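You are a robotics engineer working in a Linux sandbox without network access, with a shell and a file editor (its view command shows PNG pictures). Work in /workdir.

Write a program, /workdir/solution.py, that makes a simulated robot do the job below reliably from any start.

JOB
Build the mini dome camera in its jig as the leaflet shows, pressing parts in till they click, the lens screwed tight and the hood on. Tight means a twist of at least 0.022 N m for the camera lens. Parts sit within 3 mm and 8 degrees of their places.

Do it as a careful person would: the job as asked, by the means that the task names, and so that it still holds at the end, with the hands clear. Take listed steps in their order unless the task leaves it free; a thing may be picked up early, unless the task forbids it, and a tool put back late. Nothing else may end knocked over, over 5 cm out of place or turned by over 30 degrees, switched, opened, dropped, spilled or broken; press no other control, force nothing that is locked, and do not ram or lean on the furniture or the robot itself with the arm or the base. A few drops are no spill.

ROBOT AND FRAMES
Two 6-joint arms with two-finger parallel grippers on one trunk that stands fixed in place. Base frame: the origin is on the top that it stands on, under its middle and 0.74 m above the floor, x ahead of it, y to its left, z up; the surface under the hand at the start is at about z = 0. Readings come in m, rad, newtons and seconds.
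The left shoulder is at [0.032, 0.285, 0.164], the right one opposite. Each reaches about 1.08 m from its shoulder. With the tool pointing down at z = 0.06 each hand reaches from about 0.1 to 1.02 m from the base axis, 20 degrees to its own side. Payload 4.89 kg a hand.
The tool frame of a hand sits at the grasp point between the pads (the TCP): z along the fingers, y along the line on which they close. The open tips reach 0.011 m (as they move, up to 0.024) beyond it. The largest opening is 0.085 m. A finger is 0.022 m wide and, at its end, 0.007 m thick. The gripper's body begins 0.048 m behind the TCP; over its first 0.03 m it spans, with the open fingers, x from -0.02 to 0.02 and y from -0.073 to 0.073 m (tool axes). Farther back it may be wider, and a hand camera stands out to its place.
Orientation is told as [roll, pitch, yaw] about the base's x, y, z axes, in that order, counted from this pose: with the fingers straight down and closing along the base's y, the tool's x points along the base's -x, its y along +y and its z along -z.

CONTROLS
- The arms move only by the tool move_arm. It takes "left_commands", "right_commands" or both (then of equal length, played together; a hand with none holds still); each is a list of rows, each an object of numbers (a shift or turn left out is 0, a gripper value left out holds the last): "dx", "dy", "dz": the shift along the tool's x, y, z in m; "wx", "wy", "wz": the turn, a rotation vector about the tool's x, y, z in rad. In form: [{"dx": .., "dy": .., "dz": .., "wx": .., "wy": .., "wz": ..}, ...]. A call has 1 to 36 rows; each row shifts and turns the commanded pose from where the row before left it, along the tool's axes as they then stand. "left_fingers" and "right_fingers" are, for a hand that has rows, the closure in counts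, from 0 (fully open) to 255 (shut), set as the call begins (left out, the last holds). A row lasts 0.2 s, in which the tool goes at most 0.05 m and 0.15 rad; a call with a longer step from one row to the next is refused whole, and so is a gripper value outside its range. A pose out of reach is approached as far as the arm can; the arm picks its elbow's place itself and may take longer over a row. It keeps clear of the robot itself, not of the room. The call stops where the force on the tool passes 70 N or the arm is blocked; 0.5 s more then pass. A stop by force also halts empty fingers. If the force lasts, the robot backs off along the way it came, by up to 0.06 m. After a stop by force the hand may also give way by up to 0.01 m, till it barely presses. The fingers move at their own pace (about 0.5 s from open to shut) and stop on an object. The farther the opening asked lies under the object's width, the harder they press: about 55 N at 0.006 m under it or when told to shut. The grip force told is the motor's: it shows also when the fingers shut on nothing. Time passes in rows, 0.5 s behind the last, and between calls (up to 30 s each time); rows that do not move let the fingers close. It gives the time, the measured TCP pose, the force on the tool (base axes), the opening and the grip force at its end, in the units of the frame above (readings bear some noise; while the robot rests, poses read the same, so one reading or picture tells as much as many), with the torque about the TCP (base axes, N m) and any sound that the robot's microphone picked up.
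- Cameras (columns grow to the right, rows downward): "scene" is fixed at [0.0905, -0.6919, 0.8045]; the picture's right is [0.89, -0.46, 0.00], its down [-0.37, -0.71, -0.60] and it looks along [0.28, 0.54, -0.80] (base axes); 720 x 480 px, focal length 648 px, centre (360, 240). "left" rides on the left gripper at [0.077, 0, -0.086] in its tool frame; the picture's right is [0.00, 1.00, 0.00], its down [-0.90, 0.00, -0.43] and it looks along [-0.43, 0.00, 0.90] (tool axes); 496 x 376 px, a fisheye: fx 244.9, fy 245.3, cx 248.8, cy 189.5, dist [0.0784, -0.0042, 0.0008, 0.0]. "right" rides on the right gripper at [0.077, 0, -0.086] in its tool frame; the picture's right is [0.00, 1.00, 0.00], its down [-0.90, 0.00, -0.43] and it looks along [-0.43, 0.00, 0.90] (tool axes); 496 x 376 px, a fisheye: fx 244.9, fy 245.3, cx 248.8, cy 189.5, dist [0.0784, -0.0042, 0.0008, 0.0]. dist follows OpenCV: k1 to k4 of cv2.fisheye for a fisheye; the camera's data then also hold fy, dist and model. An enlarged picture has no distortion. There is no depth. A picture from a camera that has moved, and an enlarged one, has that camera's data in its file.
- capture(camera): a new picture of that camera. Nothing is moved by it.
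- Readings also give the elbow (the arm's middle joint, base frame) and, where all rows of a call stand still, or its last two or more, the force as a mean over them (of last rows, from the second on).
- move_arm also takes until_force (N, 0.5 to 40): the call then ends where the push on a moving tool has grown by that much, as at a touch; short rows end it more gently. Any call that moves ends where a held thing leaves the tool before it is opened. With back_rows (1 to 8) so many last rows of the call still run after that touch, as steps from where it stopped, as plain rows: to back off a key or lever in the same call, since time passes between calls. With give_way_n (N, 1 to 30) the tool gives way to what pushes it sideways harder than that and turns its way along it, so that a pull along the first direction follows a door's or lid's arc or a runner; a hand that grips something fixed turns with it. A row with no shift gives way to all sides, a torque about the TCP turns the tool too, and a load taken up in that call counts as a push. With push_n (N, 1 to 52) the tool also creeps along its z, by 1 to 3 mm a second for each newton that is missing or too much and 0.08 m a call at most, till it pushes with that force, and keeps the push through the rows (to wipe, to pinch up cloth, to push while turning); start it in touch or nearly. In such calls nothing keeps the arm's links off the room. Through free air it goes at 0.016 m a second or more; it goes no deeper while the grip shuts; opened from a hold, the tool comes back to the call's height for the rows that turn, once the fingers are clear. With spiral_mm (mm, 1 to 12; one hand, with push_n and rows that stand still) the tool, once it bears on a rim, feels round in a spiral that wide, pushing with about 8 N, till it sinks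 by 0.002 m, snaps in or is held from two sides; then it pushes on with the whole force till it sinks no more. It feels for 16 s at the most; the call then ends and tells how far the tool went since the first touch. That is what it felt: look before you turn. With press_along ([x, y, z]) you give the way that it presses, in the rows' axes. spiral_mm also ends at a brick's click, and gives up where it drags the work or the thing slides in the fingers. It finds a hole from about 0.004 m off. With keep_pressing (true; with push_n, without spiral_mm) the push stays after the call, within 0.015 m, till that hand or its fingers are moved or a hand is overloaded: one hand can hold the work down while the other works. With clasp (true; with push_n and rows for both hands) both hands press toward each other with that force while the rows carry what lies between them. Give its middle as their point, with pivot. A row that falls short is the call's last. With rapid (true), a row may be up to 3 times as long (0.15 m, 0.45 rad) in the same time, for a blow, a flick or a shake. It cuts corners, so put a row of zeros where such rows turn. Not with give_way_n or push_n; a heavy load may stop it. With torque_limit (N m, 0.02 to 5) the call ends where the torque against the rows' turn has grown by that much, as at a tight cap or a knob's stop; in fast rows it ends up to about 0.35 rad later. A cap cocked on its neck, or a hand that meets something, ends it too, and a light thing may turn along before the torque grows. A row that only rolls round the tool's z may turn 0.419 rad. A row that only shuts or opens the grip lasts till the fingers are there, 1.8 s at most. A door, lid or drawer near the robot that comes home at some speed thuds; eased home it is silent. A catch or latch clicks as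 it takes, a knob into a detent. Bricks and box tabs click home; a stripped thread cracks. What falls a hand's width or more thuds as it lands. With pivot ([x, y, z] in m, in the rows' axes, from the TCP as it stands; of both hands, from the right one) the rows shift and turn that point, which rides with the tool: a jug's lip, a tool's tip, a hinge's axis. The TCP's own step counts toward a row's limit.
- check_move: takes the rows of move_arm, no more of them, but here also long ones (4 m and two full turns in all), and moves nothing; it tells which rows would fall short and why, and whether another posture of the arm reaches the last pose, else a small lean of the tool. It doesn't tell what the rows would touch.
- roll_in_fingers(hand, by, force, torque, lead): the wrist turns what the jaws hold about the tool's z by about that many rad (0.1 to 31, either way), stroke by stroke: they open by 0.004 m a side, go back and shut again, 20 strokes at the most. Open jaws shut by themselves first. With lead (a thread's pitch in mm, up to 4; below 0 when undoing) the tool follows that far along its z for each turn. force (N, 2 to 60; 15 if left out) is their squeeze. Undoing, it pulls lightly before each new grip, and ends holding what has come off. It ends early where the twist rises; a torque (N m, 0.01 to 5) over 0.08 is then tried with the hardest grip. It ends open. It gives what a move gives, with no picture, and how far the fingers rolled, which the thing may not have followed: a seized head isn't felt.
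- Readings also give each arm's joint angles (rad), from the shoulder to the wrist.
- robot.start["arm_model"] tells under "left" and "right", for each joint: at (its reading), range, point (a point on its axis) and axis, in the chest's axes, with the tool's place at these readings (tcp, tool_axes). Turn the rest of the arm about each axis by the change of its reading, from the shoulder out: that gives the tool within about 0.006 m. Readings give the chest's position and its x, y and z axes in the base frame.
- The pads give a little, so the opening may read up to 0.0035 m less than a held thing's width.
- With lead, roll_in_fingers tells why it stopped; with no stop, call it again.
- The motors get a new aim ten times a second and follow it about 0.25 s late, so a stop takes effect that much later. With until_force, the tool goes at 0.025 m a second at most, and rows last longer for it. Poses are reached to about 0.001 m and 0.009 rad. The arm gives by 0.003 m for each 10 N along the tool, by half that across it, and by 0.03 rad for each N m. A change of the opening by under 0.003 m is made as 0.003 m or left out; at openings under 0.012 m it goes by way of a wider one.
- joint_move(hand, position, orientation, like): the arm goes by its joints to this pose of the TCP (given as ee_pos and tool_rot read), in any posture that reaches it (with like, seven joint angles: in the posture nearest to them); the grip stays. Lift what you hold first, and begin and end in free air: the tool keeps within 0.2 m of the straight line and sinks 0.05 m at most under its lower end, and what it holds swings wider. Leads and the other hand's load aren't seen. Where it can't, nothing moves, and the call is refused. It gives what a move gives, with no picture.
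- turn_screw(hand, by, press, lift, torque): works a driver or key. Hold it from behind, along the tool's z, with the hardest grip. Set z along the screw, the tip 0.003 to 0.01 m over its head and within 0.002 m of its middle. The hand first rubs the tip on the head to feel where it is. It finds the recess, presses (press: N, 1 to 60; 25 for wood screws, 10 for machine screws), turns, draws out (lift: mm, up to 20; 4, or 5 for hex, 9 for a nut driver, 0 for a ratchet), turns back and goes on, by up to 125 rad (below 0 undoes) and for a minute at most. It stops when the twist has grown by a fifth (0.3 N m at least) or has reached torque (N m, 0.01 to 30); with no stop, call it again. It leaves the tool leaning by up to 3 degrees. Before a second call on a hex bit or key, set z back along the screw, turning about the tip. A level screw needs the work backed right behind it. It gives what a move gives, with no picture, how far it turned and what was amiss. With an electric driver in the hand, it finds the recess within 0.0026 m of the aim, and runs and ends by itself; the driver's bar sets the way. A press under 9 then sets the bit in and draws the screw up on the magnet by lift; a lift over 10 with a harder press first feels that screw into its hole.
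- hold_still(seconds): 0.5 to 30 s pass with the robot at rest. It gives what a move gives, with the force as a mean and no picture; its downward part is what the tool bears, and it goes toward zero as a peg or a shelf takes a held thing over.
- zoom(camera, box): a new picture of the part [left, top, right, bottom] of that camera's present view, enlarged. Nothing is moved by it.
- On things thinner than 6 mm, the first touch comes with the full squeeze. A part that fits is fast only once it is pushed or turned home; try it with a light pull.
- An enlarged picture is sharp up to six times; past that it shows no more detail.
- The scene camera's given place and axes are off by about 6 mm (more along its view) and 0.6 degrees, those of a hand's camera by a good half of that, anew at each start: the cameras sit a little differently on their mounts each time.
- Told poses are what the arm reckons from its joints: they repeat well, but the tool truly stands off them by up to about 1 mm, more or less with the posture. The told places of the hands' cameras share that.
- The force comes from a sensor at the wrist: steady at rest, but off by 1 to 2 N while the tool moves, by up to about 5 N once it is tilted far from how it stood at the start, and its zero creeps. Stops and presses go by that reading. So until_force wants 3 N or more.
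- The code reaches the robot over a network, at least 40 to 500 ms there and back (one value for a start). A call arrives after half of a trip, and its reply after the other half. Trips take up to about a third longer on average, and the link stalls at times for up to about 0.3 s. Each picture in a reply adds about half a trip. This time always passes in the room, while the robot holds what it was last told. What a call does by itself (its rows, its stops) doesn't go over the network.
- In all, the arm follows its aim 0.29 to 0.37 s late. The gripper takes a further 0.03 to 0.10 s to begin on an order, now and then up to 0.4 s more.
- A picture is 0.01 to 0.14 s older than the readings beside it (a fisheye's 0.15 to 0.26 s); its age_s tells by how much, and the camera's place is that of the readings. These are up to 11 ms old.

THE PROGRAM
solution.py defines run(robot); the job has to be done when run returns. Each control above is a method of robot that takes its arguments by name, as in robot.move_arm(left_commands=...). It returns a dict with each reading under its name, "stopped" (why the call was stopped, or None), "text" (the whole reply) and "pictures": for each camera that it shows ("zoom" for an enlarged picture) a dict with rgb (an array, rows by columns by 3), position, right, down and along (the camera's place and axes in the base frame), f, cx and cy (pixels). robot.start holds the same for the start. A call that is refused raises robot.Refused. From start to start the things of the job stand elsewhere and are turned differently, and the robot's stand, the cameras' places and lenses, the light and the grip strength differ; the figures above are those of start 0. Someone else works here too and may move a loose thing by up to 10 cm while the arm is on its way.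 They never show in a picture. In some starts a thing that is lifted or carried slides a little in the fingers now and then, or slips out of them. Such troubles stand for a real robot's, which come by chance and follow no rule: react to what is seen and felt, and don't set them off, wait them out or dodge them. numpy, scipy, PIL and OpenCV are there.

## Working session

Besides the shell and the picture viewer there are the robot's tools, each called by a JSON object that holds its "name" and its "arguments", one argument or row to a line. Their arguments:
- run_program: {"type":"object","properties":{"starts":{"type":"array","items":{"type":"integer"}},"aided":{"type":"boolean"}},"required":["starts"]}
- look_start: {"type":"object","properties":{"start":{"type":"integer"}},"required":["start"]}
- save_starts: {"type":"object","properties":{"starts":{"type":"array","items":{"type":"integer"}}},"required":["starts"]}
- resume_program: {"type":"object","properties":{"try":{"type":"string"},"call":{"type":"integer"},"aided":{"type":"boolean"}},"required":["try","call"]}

Start 0 reads:
clock: 0.0
left_ee_pos: [0.5289, 0.1876, 0.2874]
left_tool_rot: [0.0, 0.0, 0.0]
left_contact_force: [0.0, 0.0, 0.0]
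left_ft_torque: [0.0, 0.0, 0.0]
left_grip_width: 0.0853
left_gripper_force: 0.0
left_joint angles: [0.201, 0.044, 0.0, 1.679, 1.723, 1.571, 0.201]
left_elbow: [0.0759, 0.4089, 0.5889]
right_ee_pos: [0.5282, -0.1893, 0.33]
right_tool_rot: [0.0, 0.0, 0.0]
right_contact_force: [0.0, 0.0, 0.0]
right_ft_torque: [0.0, 0.0, 0.0]
right_grip_width: 0.0853
right_gripper_force: 0.0
right_joint angles: [0.197, 0.03, 0.0, 1.583, 1.614, 1.571, 0.197]
right_elbow: [0.0711, -0.4111, 0.589]
chest position: [0.0, 0.0, 0.1642]
chest axes: [[1.0, 0.0, 0.0], [0.0, 1.0, 0.0], [0.0, 0.0, 1.0]]
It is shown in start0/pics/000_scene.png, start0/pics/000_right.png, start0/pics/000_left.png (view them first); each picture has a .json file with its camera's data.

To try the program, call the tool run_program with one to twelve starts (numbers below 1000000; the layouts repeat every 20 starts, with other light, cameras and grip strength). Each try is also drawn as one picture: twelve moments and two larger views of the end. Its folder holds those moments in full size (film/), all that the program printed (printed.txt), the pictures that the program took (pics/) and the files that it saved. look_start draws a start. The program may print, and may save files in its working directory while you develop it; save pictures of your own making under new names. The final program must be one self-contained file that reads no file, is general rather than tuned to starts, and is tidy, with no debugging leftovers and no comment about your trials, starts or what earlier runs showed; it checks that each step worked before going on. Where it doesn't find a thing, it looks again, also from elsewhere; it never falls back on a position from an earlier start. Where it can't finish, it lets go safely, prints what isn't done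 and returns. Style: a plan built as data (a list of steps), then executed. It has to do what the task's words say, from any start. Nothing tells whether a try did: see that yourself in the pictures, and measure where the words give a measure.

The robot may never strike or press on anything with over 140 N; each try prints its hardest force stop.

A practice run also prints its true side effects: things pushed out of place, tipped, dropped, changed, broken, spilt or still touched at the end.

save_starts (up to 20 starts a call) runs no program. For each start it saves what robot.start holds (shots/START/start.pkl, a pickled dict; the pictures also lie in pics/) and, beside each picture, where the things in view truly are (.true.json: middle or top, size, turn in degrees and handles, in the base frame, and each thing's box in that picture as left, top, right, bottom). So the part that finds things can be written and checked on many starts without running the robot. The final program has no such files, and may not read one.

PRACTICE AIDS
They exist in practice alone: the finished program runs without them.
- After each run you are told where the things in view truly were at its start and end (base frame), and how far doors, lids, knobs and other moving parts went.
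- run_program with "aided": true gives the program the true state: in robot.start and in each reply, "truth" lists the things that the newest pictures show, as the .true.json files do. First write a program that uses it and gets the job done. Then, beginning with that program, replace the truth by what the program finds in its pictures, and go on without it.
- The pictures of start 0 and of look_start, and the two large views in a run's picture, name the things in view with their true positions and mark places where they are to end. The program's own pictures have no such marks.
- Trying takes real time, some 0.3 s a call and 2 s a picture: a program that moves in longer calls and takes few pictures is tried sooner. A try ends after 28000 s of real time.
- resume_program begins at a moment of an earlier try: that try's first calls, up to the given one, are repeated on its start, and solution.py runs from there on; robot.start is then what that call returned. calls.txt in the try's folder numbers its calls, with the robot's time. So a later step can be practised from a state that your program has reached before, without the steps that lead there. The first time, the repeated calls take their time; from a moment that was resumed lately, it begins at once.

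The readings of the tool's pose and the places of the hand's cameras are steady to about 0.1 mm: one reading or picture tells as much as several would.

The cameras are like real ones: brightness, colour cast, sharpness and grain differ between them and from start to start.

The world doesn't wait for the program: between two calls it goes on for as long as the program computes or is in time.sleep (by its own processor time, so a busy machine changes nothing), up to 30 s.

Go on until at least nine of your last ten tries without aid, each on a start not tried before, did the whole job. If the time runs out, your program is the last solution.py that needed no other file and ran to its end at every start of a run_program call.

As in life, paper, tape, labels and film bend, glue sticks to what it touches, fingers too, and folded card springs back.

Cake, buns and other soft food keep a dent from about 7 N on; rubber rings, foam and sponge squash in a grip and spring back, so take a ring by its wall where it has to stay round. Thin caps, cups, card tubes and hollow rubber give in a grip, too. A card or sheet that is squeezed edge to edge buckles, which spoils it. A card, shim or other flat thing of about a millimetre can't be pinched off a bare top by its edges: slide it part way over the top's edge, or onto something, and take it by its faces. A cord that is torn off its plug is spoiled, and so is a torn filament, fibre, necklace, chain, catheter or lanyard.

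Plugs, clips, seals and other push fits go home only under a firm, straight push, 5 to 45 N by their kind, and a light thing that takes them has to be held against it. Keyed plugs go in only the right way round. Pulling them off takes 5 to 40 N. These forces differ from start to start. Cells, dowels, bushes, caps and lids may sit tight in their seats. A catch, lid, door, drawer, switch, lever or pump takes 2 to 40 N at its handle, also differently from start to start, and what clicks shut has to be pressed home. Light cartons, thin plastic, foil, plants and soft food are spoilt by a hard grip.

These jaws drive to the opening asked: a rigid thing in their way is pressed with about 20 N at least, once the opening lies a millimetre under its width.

```bash
cd /workdir; ls -laR . | head -50; cat start0/pics/*.json; nproc; free -g; python3 -c "import cv2, scipy, numpy; print(cv2.__version__, scipy.__version__, numpy.__version__)"
```

```text
.:
total 16
drwxr-xr-x  4 agent agent 4096 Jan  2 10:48 .
drwxr-xr-x 22 root  root  4096 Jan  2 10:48 ..
drwxr-xr-x  2 agent agent 4096 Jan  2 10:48 pics
drwxr-xr-x  3 agent agent 4096 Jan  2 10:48 start0

./pics:
total 8
drwxr-xr-x 2 agent agent 4096 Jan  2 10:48 .
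drwxr-xr-x 4 agent agent 4096 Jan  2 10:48 ..

./start0:
total 12
drwxr-xr-x 3 agent agent 4096 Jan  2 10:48 .
drwxr-xr-x 4 agent agent 4096 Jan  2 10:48 ..
drwxr-xr-x 2 agent agent 4096 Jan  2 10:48 pics

./start0/pics:
total 1088
drwxr-xr-x 2 agent agent   4096 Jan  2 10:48 .
drwxr-xr-x 3 agent agent   4096 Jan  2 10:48 ..
-rw-r--r-- 1 agent agent    268 Jan  1  1970 000_left.json
-rw-r--r-- 1 agent agent 303101 Jan  1  1970 000_left.png
-rw-r--r-- 1 agent agent    270 Jan  1  1970 000_right.json
-rw-r--r-- 1 agent agent 275265 Jan  1  1970 000_right.png
-rw-r--r-- 1 agent agent    199 Jan  1  1970 000_scene.json
-rw-r--r-- 1 agent agent 509666 Jan  1  1970 000_scene.png
{"position": [0.4531, 0.1882, 0.3735], "right": [0.0006, 1.0, 0.0008], "down": [0.9023, -0.0009, 0.4312], "along": [0.4312, 0.0004, -0.9023], "f": 244.9, "cx": 248.8, "cy": 189.5, "fy": 245.3, "dist": [0.0784, -0.0042, 0.0008, 0.0], "model": "fisheye", "age_s": 0.235}{"position": [0.4515, -0.1893, 0.4164], "right": [-0.0001, 1.0, 0.0014], "down": [0.9025, -0.0006, 0.4307], "along": [0.4307, 0.0013, -0.9025], "f": 244.9, "cx": 248.8, "cy": 189.5, "fy": 245.3, "dist": [0.0784, -0.0042, 0.0008, 0.0], "model": "fisheye", "age_s": 0.228}{"position": [0.0905, -0.6919, 0.8045], "right": [0.8886, -0.4587, 0.0], "down": [-0.3657, -0.7084, -0.6036], "along": [0.2769, 0.5364, -0.7973], "f": 648.1, "cx": 360.0, "cy": 240.0, "age_s": 0.078}2
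               total        used        free      shared  buff/cache   available
Mem:               3           0           3           0           0           3
Swap:              0           0           0
4.12.0 1.16.1 2.3.5
```

View /workdir/start0/pics/000_scene.png

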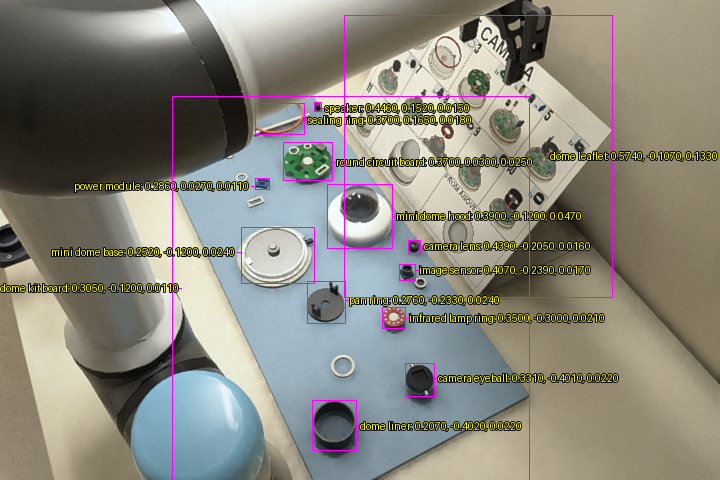

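View /workdir/start0/pics/000_right.png

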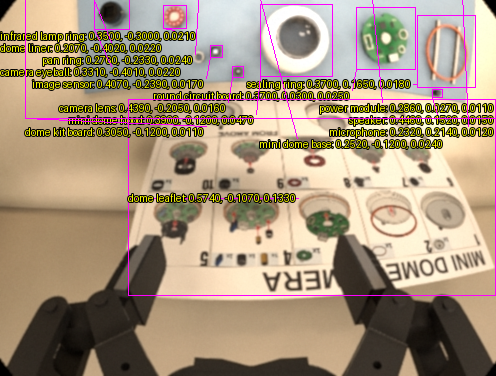

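View /workdir/start0/pics/000_left.png

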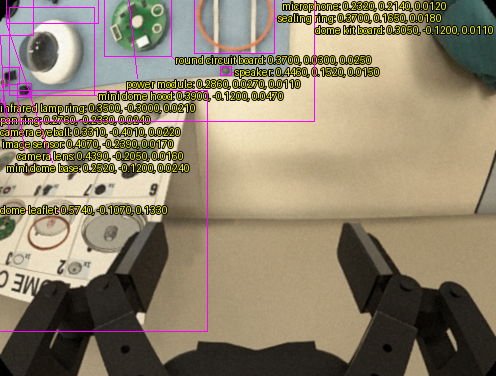

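{"name": "save_starts", "arguments": {
  "starts": [0,1,2,3,4,5,6,7,8,9,10,11,12,13,14,15,16,17,18,19]
}}

```text
shots/0: start.pkl, pics/000_scene.true.json, pics/000_right.true.json, pics/000_left.true.json
shots/1: start.pkl, pics/000_scene.true.json, pics/000_right.true.json, pics/000_left.true.json
shots/2: start.pkl, pics/000_scene.true.json, pics/000_right.true.json, pics/000_left.true.json
shots/3: start.pkl, pics/000_scene.true.json, pics/000_right.true.json, pics/000_left.true.json
shots/4: start.pkl, pics/000_scene.true.json, pics/000_right.true.json, pics/000_left.true.json
shots/5: start.pkl, pics/000_scene.true.json, pics/000_right.true.json, pics/000_left.true.json
shots/6: start.pkl, pics/000_scene.true.json, pics/000_right.true.json, pics/000_left.true.json
shots/7: start.pkl, pics/000_scene.true.json, pics/000_right.true.json, pics/000_left.true.json
shots/8: start.pkl, pics/000_scene.true.json, pics/000_right.true.json, pics/000_left.true.json
shots/9: start.pkl, pics/000_scene.true.json, pics/000_right.true.json, pics/000_left.true.json
shots/10: start.pkl, pics/000_scene.true.json, pics/000_right.true.json, pics/000_left.true.json
shots/11: start.pkl, pics/000_scene.true.json, pics/000_right.true.json, pics/000_left.true.json
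shots/12: start.pkl, pics/000_scene.true.json, pics/000_right.true.json, pics/000_left.true.json
shots/13: start.pkl, pics/000_scene.true.json, pics/000_right.true.json, pics/000_left.true.json
shots/14: start.pkl, pics/000_scene.true.json, pics/000_right.true.json, pics/000_left.true.json
shots/15: start.pkl, pics/000_scene.true.json, pics/000_right.true.json, pics/000_left.true.json
shots/16: start.pkl, pics/000_scene.true.json, pics/000_right.true.json, pics/000_left.true.json
shots/17: start.pkl, pics/000_scene.true.json, pics/000_right.true.json, pics/000_left.true.json
shots/18: start.pkl, pics/000_scene.true.json, pics/000_right.true.json, pics/000_left.true.json
shots/19: start.pkl, pics/000_scene.true.json, pics/000_right.true.json, pics/000_left.true.json
```

```bash
cd /workdir; ls shots/0 shots/0/pics; python3 -c "
import json,pickle
for c in ['scene','right','left']:
    d=json.load(open(f'shots/0/pics/000_{c}.true.json'))
    print(c)
    for x in (d if isinstance(d,list) else d.items()): print('  ',x)
s=pickle.load(open('shots/0/start.pkl','rb'))
for k,v in s.items():
    if k!='pictures': print(k, v)
"
```

```text
shots/0:
pics
start.pkl

shots/0/pics:
000_left.json
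000_left.png
000_left.true.json
000_right.json
000_right.png
000_right.true.json
000_scene.json
000_scene.png
000_scene.true.json
scene
   ('time_s', 0.0)
   ('things', [{'name': 'sealing ring', 'centre': [0.37, 0.165, 0.018], 'size': [0.099, 0.099, 0.003], 'yaw': -90.0, 'tilt': 0, 'foot_top_z': [0.016, 0.019], 'box': [255, 103, 304, 134]}, {'name': 'infrared lamp ring', 'centre': [0.35, -0.3, 0.021], 'size': [0.031, 0.031, 0.006], 'yaw': -90.0, 'tilt': 0, 'foot_top_z': [0.018, 0.024], 'box': [382, 307, 405, 328]}, {'name': 'dome liner', 'centre': [0.207, -0.402, 0.022], 'size': [0.053, 0.053, 0.027], 'yaw': -11.0, 'tilt': 0, 'foot_top_z': [0.008, 0.035], 'box': [312, 400, 356, 450]}, {'name': 'round circuit board', 'centre': [0.37, 0.03, 0.025], 'size': [0.082, 0.082, 0.014], 'yaw': -70.0, 'tilt': 0, 'foot_top_z': [0.018, 0.032], 'box': [283, 142, 332, 180]}, {'name': 'power module', 'centre': [0.286, 0.027, 0.011], 'size': [0.006, 0.02, 0.017], 'yaw': -129.0, 'tilt': 90, 'foot_top_z': [0.008, 0.014], 'box': [255, 178, 269, 189]}, {'name': 'speaker', 'centre': [0.446, 0.152, 0.015], 'size': [0.012, 0.012, 0.013], 'yaw': -68.0, 'tilt': 0, 'foot_top_z': [0.008, 0.021], 'box': [314, 102, 321, 111]}, {'name': 'microphone', 'centre': [0.232, 0.214, 0.012], 'size': [0.008, 0.008, 0.014], 'yaw': 84.0, 'tilt': 90, 'foot_top_z': [0.008, 0.016]}, {'name': 'pan ring', 'centre': [0.276, -0.233, 0.024], 'size': [0.052, 0.052, 0.031], 'yaw': 28.0, 'tilt': 0, 'foot_top_z': [0.008, 0.039], 'box': [307, 281, 345, 323]}, {'name': 'camera eyeball', 'centre': [0.331, -0.401, 0.022], 'size': [0.047, 0.038, 0.029], 'yaw': -95.0, 'tilt': 0, 'foot_top_z': [0.008, 0.037], 'box': [405, 363, 434, 396]}, {'name': 'image sensor', 'centre': [0.407, -0.239, 0.017], 'size': [0.017, 0.017, 0.017], 'yaw':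 89.0, 'tilt': 0, 'foot_top_z': [0.008, 0.025], 'box': [399, 264, 415, 280]}, {'name': 'camera lens', 'centre': [0.439, -0.205, 0.016], 'size': [0.017, 0.017, 0.016], 'yaw': 151.0, 'tilt': 0, 'foot_top_z': [0.008, 0.024], 'box': [408, 240, 420, 253]}, {'name': 'mini dome hood', 'centre': [0.39, -0.12, 0.047], 'size': [0.099, 0.099, 0.077], 'yaw': -90.0, 'tilt': 0, 'foot_top_z': [0.008, 0.085], 'box': [327, 184, 392, 248]}, {'name': 'dome leaflet', 'centre': [0.574, -0.107, 0.133], 'size': [0.42, 0.193, 0.265], 'yaw': -89.0, 'tilt': 0, 'foot_top_z': [0.0, 0.265], 'box': [344, 15, 612, 297]}, {'name': 'dome kit board', 'centre': [0.305, -0.12, 0.011], 'size': [0.72, 0.3, 0.022], 'yaw': -90.0, 'tilt': 0, 'foot_top_z': [0.0, 0.022], 'box': [172, 96, 529, 480]}, {'name': 'mini dome base', 'centre': [0.252, -0.12, 0.024], 'size': [0.1, 0.114, 0.031], 'yaw': -90.0, 'tilt': 0, 'foot_top_z': [0.008, 0.039], 'box': [241, 227, 314, 283]}])
right
   ('time_s', 0.0)
   ('things', [{'name': 'sealing ring', 'centre': [0.37, 0.165, 0.018], 'size': [0.099, 0.099, 0.003], 'yaw': -90.0, 'tilt': 0, 'foot_top_z': [0.016, 0.019], 'box': [417, 15, 475, 87]}, {'name': 'infrared lamp ring', 'centre': [0.35, -0.3, 0.021], 'size': [0.031, 0.031, 0.006], 'yaw': -90.0, 'tilt': 0, 'foot_top_z': [0.018, 0.024], 'box': [163, 5, 186, 28]}, {'name': 'dome liner', 'centre': [0.207, -0.402, 0.022], 'size': [0.053, 0.053, 0.027], 'yaw': -11.0, 'tilt': 0, 'foot_top_z': [0.008, 0.035], 'box': [82, -83, 141, -30]}, {'name': 'round circuit board', 'centre': [0.37, 0.03, 0.025], 'size': [0.082, 0.082, 0.014], 'yaw': -70.0, 'tilt': 0, 'foot_top_z': [0.018, 0.032], 'box': [356, 7, 415, 69]}, {'name': 'power module', 'centre': [0.286, 0.027, 0.011], 'size': [0.006, 0.02, 0.017], 'yaw': -129.0, 'tilt': 90, 'foot_top_z':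 [0.008, 0.014], 'box': [372, -21, 392, -2]}, {'name': 'speaker', 'centre': [0.446, 0.152, 0.015], 'size': [0.012, 0.012, 0.013], 'yaw': -68.0, 'tilt': 0, 'foot_top_z': [0.008, 0.021], 'box': [432, 89, 442, 97]}, {'name': 'microphone', 'centre': [0.232, 0.214, 0.012], 'size': [0.008, 0.008, 0.014], 'yaw': 84.0, 'tilt': 90, 'foot_top_z': [0.008, 0.016], 'box': [462, -18, 474, -7]}, {'name': 'pan ring', 'centre': [0.276, -0.233, 0.024], 'size': [0.052, 0.052, 0.031], 'yaw': 28.0, 'tilt': 0, 'foot_top_z': [0.008, 0.039], 'box': [199, -54, 238, -13]}, {'name': 'camera eyeball', 'centre': [0.331, -0.401, 0.022], 'size': [0.047, 0.038, 0.029], 'yaw': -95.0, 'tilt': 0, 'foot_top_z': [0.008, 0.037], 'box': [94, -3, 129, 29]}, {'name': 'image sensor', 'centre': [0.407, -0.239, 0.017], 'size': [0.017, 0.017, 0.017], 'yaw': 89.0, 'tilt': 0, 'foot_top_z': [0.008, 0.025], 'box': [210, 45, 222, 57]}, {'name': 'camera lens', 'centre': [0.439, -0.205, 0.016], 'size': [0.017, 0.017, 0.016], 'yaw': 151.0, 'tilt': 0, 'foot_top_z': [0.008, 0.024], 'box': [232, 66, 243, 77]}, {'name': 'mini dome hood', 'centre': [0.39, -0.12, 0.047], 'size': [0.099, 0.099, 0.077], 'yaw': -90.0, 'tilt': 0, 'foot_top_z': [0.008, 0.085], 'box': [260, 4, 332, 76]}, {'name': 'dome leaflet', 'centre': [0.574, -0.107, 0.133], 'size': [0.42, 0.193, 0.265], 'yaw': -89.0, 'tilt': 0, 'foot_top_z': [0.0, 0.265], 'box': [128, 99, 495, 295]}, {'name': 'dome kit board', 'centre': [0.305, -0.12, 0.011], 'size': [0.72, 0.3, 0.022], 'yaw': -90.0, 'tilt': 0, 'foot_top_z': [0.0, 0.022], 'box': [25, -68, 525, 118]}, {'name': 'mini dome base', 'centre': [0.252, -0.12, 0.024], 'size': [0.1, 0.114, 0.031], 'yaw': -90.0, 'tilt': 0, 'foot_top_z': [0.008, 0.039], 'box': [259, -80, 336, -5]}])
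left
   ('time_s', 0.0)
   ('things', [{'name': 'sealing ring', 'centre': [0.37, 0.165, 0.018], 'size': [0.099, 0.099, 0.003], 'yaw': -90.0, 'tilt': 0, 'foot_top_z': [0.016, 0.019], 'box': [194, -22, 274, 53]}, {'name': 'infrared lamp ring', 'centre': [0.35, -0.3, 0.021], 'size': [0.031, 0.031, 0.006], 'yaw': -90.0, 'tilt': 0, 'foot_top_z': [0.018, 0.024], 'box': [-24, 39, -5, 65]}, {'name': 'dome liner', 'centre': [0.207, -0.402, 0.022], 'size': [0.053, 0.053, 0.027], 'yaw': -11.0, 'tilt': 0, 'foot_top_z': [0.008, 0.035]}, {'name': 'round circuit board', 'centre': [0.37, 0.03, 0.025], 'size': [0.082, 0.082, 0.014], 'yaw': -70.0, 'tilt': 0, 'foot_top_z': [0.018, 0.032], 'box': [104, -12, 171, 56]}, {'name': 'power module', 'centre': [0.286, 0.027, 0.011], 'size': [0.006, 0.02, 0.017], 'yaw': -129.0, 'tilt': 90, 'foot_top_z': [0.008, 0.014], 'box': [126, -44, 148, -22]}, {'name': 'speaker', 'centre': [0.446, 0.152, 0.015], 'size': [0.012, 0.012, 0.013], 'yaw': -68.0, 'tilt': 0, 'foot_top_z': [0.008, 0.021], 'box': [220, 66, 231, 75]}, {'name': 'microphone', 'centre': [0.232, 0.214, 0.012], 'size': [0.008, 0.008, 0.014], 'yaw': 84.0, 'tilt': 90, 'foot_top_z': [0.008, 0.016], 'box': [266, -80, 278, -72]}, {'name': 'pan ring', 'centre': [0.276, -0.233, 0.024], 'size': [0.052, 0.052, 0.031], 'yaw': 28.0, 'tilt': 0, 'foot_top_z': [0.008, 0.039], 'box': [-25, -31, 33, 35]}, {'name': 'camera eyeball', 'centre': [0.331, -0.401, 0.022], 'size': [0.047, 0.038, 0.029], 'yaw': -95.0, 'tilt': 0, 'foot_top_z': [0.008, 0.037], 'box': [-39, 51, -34, 62]}, {'name': 'image sensor', 'centre': [0.407, -0.239, 0.017], 'size': [0.017, 0.017, 0.017], 'yaw': 89.0, 'tilt': 0, 'foot_top_z': [0.008, 0.025], 'box': [2, 67, 19, 84]}, {'name': 'camera lens', 'centre': [0.439, -0.205, 0.016], 'size': [0.017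, 0.017, 0.016], 'yaw': 151.0, 'tilt': 0, 'foot_top_z': [0.008, 0.024], 'box': [17, 83, 31, 97]}, {'name': 'mini dome hood', 'centre': [0.39, -0.12, 0.047], 'size': [0.099, 0.099, 0.077], 'yaw': -90.0, 'tilt': 0, 'foot_top_z': [0.008, 0.085], 'box': [9, 7, 94, 95]}, {'name': 'dome leaflet', 'centre': [0.574, -0.107, 0.133], 'size': [0.42, 0.193, 0.265], 'yaw': -89.0, 'tilt': 0, 'foot_top_z': [0.0, 0.265], 'box': [-52, 90, 207, 331]}, {'name': 'dome kit board', 'centre': [0.305, -0.12, 0.011], 'size': [0.72, 0.3, 0.022], 'yaw': -90.0, 'tilt': 0, 'foot_top_z': [0.0, 0.022], 'box': [-51, -114, 314, 121]}, {'name': 'mini dome base', 'centre': [0.252, -0.12, 0.024], 'size': [0.1, 0.114, 0.031], 'yaw': -90.0, 'tilt': 0, 'foot_top_z': [0.008, 0.039], 'box': [6, -79, 98, 23]}])
stopped None
text clock: 0.0
left_ee_pos: [0.5289, 0.1876, 0.2874]
left_tool_rot: [0.0, 0.0, 0.0]
left_contact_force: [0.0, 0.0, 0.0]
left_ft_torque: [0.0, 0.0, 0.0]
left_grip_width: 0.0853
left_gripper_force: 0.0
left_joint angles: [0.201, 0.044, 0.0, 1.679, 1.723, 1.571, 0.201]
left_elbow: [0.0759, 0.4089, 0.5889]
right_ee_pos: [0.5282, -0.1893, 0.33]
right_tool_rot: [0.0, 0.0, 0.0]
right_contact_force: [0.0, 0.0, 0.0]
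right_ft_torque: [0.0, 0.0, 0.0]
right_grip_width: 0.0853
right_gripper_force: 0.0
right_joint angles: [0.197, 0.03, 0.0, 1.583, 1.614, 1.571, 0.197]
right_elbow: [0.0711, -0.4111, 0.589]
chest position: [0.0, 0.0, 0.1642]
chest axes: [[1.0, 0.0, 0.0], [0.0, 1.0, 0.0], [0.0, 0.0, 1.0]]
clock 0.0
left_ee_pos [0.5289, 0.1876, 0.2874]
left_tool_rot [0.0, 0.0, 0.0]
left_contact_force [0.0, 0.0, 0.0]
left_ft_torque [0.0, 0.0, 0.0]
left_grip_width 0.0853
left_gripper_force 0.0
left_joint angles [0.201, 0.044, 0.0, 1.679, 1.723, 1.571, 0.201]
left_elbow [0.0759, 0.4089, 0.5889]
right_ee_pos [0.5282, -0.1893, 0.33]
right_tool_rot [0.0, 0.0, 0.0]
right_contact_force [0.0, 0.0, 0.0]
right_ft_torque [0.0, 0.0, 0.0]
right_grip_width 0.0853
right_gripper_force 0.0
right_joint angles [0.197, 0.03, 0.0, 1.583, 1.614, 1.571, 0.197]
right_elbow [0.0711, -0.4111, 0.589]
chest position [0.0, 0.0, 0.1642]
chest axes [[1.0, 0.0, 0.0], [0.0, 1.0, 0.0], [0.0, 0.0, 1.0]]
arm_model {'left': {'at': [0.20159, 0.04294, 0.0, 1.6797, 1.72334, 1.57115, 0.20089], 'range': [[-2.96706, 2.96706], [-1.65806, 1.95477], [0.0, 0.0], [0.03491, 2.86234], [-1.15192, 4.76475], [-2.96706, 2.96706], [-3.05433, 3.05433]], 'point': [[0.06, 0.42, 0.0], [0.0324, 0.2848, 0.0], [0.0324, 0.2848, 0.0], [0.0764, 0.4095, 0.4246], [0.4561, 0.3319, 0.3654], [0.4307, 0.2075, 0.3654], [0.5287, 0.1875, 0.2654]], 'axis': [[0.0, 0.0, -1.0], [0.2002, 0.9798, 0.0], [0.0, 0.0, 0.0], [0.2002, 0.9798, 0.0], [-0.2002, -0.9798, 0.0], [0.9798, -0.2002, 0.0007], [-0.0007, -0.0002, 1.0]], 'slides': [False, False, False, False, False, False, False], 'tcp': [0.5288, 0.1875, 0.1234], 'tool_axes': [[-1.0, 0.0006, -0.0007], [0.0006, 1.0, 0.0002], [0.0007, 0.0002, -1.0]]}, 'right': {'at': [0.19792, 0.03002, 0.0, 1.58371, 1.61373, 1.57027, 0.19792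], 'range': [[-2.96706, 2.96706], [-1.65806, 1.95477], [0.0, 0.0], [0.03491, 2.86234], [-1.15192, 4.76475], [-2.96706, 2.96706], [-3.05433, 3.05433]], 'point': [[0.06, -0.42, 0.0], [0.0329, -0.2847, 0.0], [0.0329, -0.2847, 0.0], [0.0711, -0.4106, 0.4248], [0.4551, -0.3336, 0.408], [0.4302, -0.2091, 0.408], [0.5282, -0.1894, 0.308]], 'axis': [[0.0, 0.0, 1.0], [-0.1966, 0.9805, 0.0], [0.0, 0.0, 0.0], [-0.1966, 0.9805, 0.0], [0.1966, -0.9805, 0.0], [-0.9805, -0.1966, 0.0], [-0.0001, 0.0006, -1.0]], 'slides': [False, False, False, False, False, False, False], 'tcp': [0.5282, -0.1893, 0.166], 'tool_axes': [[-1.0, 0.0, 0.0001], [0.0, 1.0, 0.0006], [-0.0001, 0.0006, -1.0]]}}
```

```bash
cd /workdir; python3 -c "
from PIL import Image
for g in range(2):
    W=Image.new('RGB',(720*3,480*3))
    for i in range(9):
        W.paste(Image.open(f'shots/{g*9+i}/pics/000_scene.png'),((i%3)*720,(i//3)*480))
    W.save(f'pics/m{g}.png')
"
```

```text
(no output)
```

View /workdir/pics/m0.png

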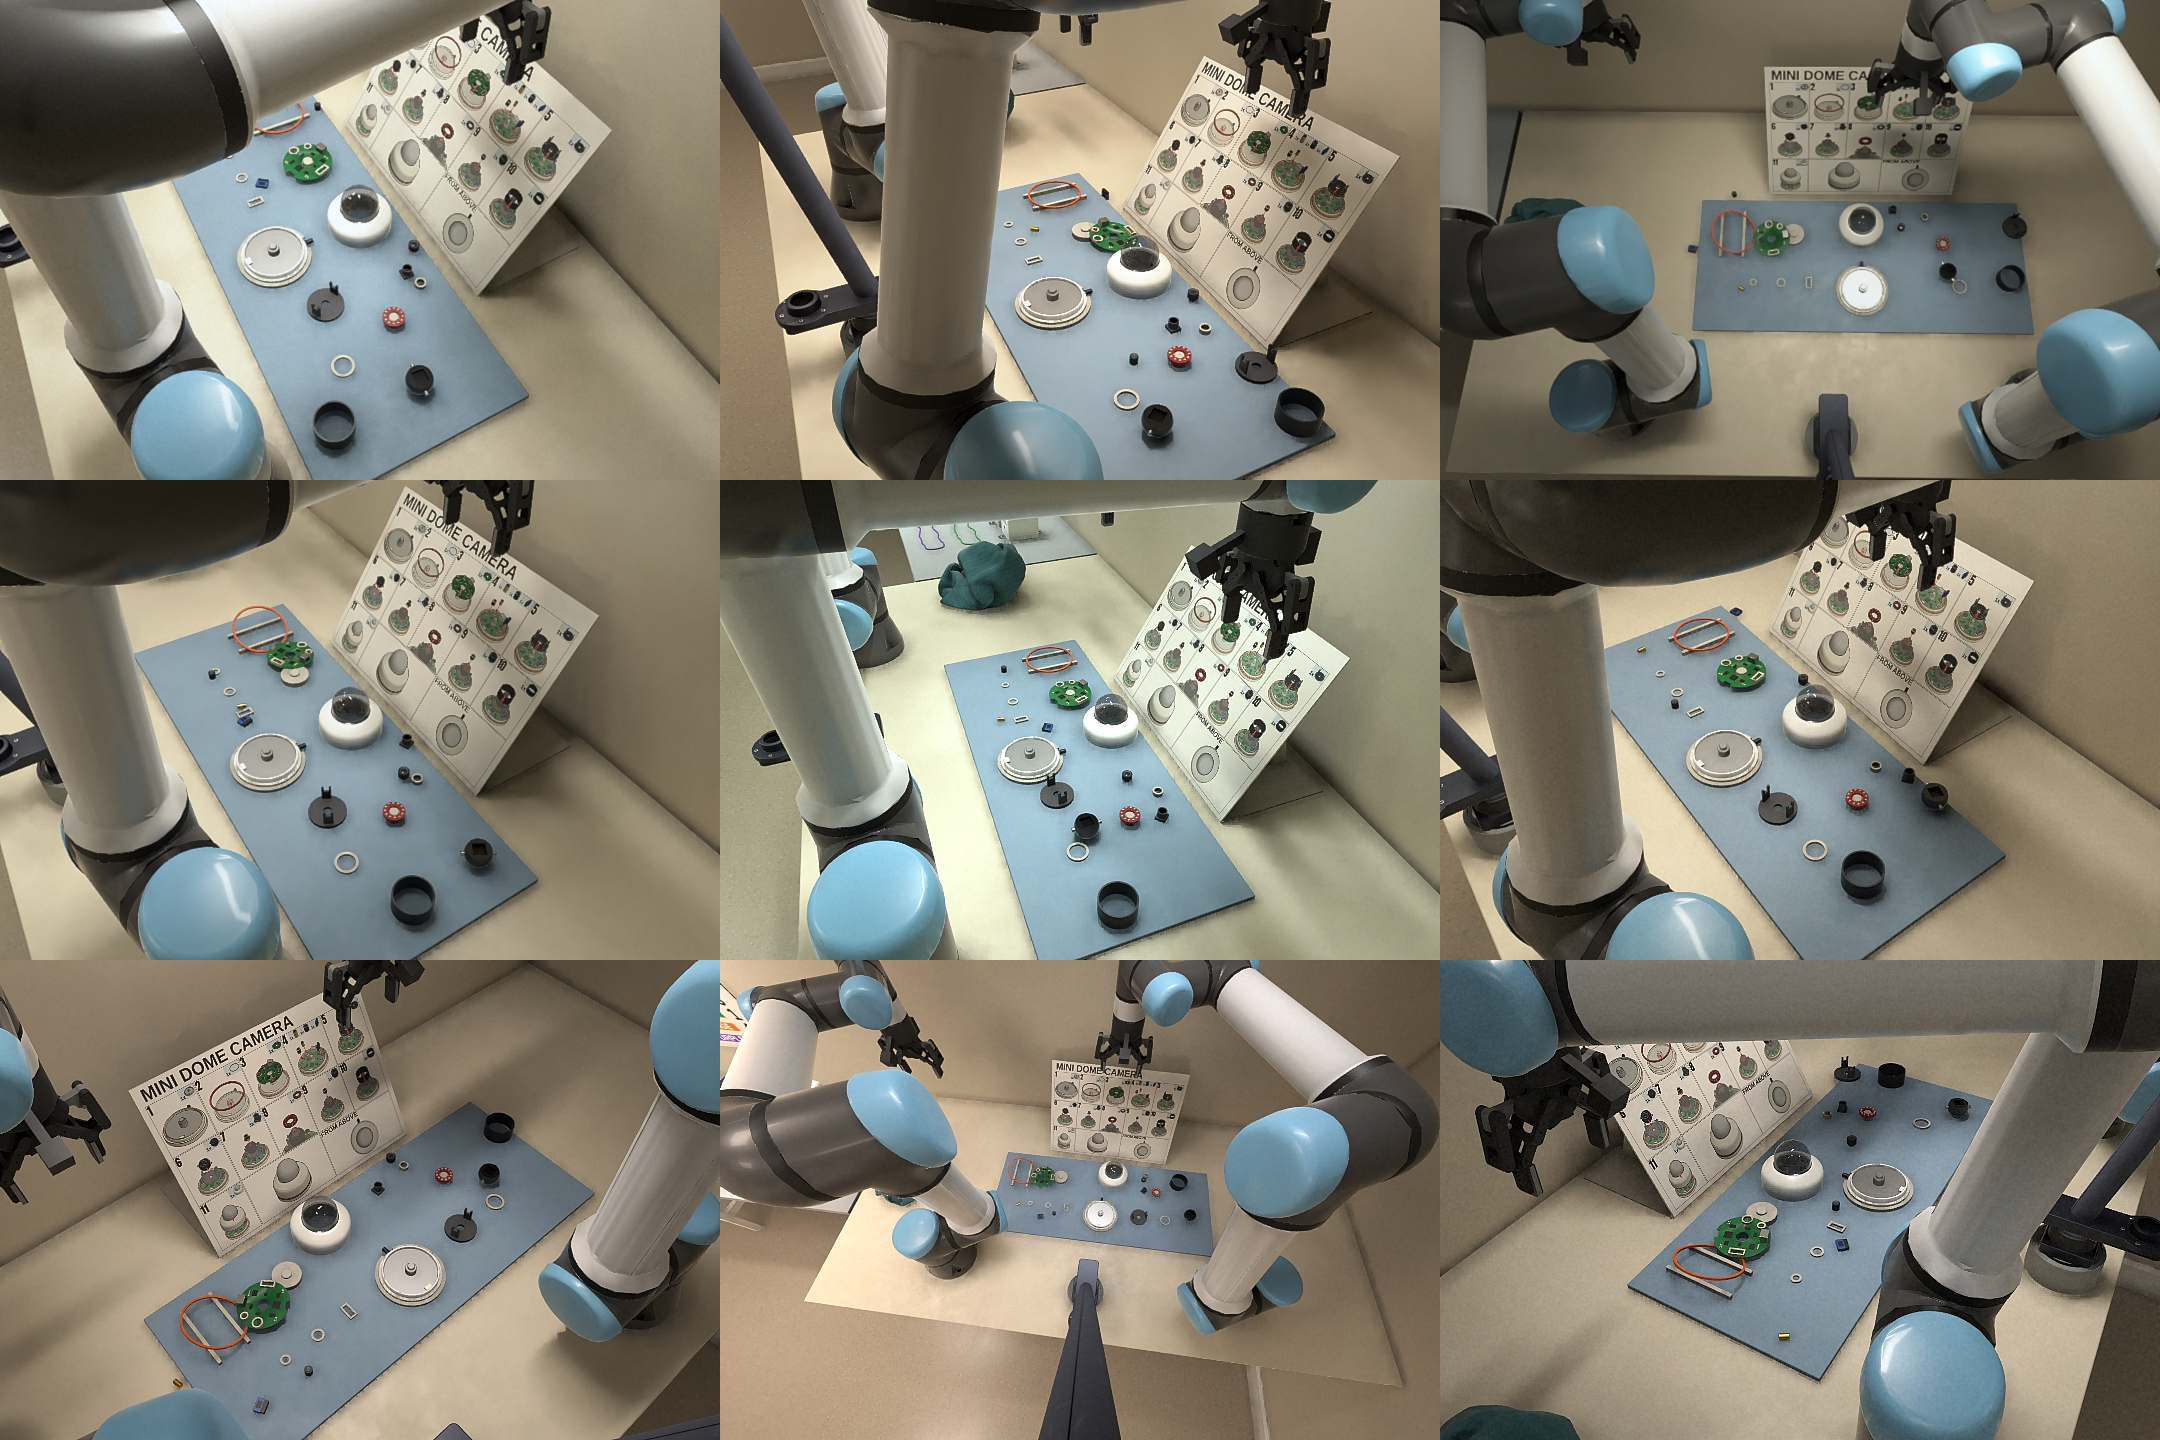

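```bash
cd /workdir; python3 -c "
import json,pickle
import numpy as np
names=None
for i in range(20):
    T={}
    for c in ['scene','right','left']:
        for t in json.load(open(f'shots/{i}/pics/000_{c}.true.json'))['things']: T[t['name']]=t
    s=pickle.load(open(f'shots/{i}/start.pkl','rb'))
    b=T['dome kit board']; a=np.radians(b['yaw']+90); R=np.array([[np.cos(a),np.sin(a)],[-np.sin(a),np.cos(a)]])
    B=T['mini dome base']
    print(i,'board',b['centre'],b['yaw'],b['size'],'base',B['centre'],B['yaw'],'leaf',T.get('dome leaflet',{}).get('centre'),T.get('dome leaflet',{}).get('yaw'), s['left_ee_pos'],s['right_ee_pos'],s['chest position'], s['pictures']['scene']['position'])
    o=''
    for n in sorted(T):
        if n in('dome kit board','dome leaflet'): continue
        t=T[n]; p=R@(np.array(t['centre'][:2])-b['centre'][:2])
        o+=f' {n.split()[-1][:5]}({p[0]*1000:.0f},{p[1]*1000:.0f},{(t[\"yaw\"]-b[\"yaw\"]+180)%360-180:.0f})'
    print('   ',o)
"
```

```text
0 board [0.305, -0.12, 0.011] -90.0 [0.72, 0.3, 0.022] base [0.252, -0.12, 0.024] -90.0 leaf [0.574, -0.107, 0.133] -89.0 [0.5289, 0.1876, 0.2874] [0.5282, -0.1893, 0.33] [0.0, 0.0, 0.1642] [ 0.0905 -0.6919  0.8045]
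     eyeba(26,-281,-5) lens(134,-85,-119) liner(-98,-282,79) senso(102,-119,179) ring(45,-180,0) micro(-73,334,174) base(-53,0,0) hood(85,0,0) ring(-29,-113,118) modul(-19,147,-39) board(65,150,20) ring(65,285,0) speak(141,272,22)
1 board [0.305, -0.02, 0.011] -90.0 [0.72, 0.3, 0.022] base [0.252, -0.02, 0.024] -90.0 leaf [0.57, -0.02, 0.133] -90.0 [0.4849, 0.4152, 0.2635] [0.557, -0.0683, 0.2962] [-0.0, 0.0, 0.1641] [-0.0268 -0.7182  0.6275]Traceback (most recent call last):
  File "<string>", line 17, in <module>
    o+=f' {n.split()[-1][:5]}({p[0]*1000:.0f},{p[1]*1000:.0f},{(t["yaw"]-b["yaw"]+180)%360-180:.0f})'
                                                                ~^^^^^^^
KeyError: 'yaw'
```

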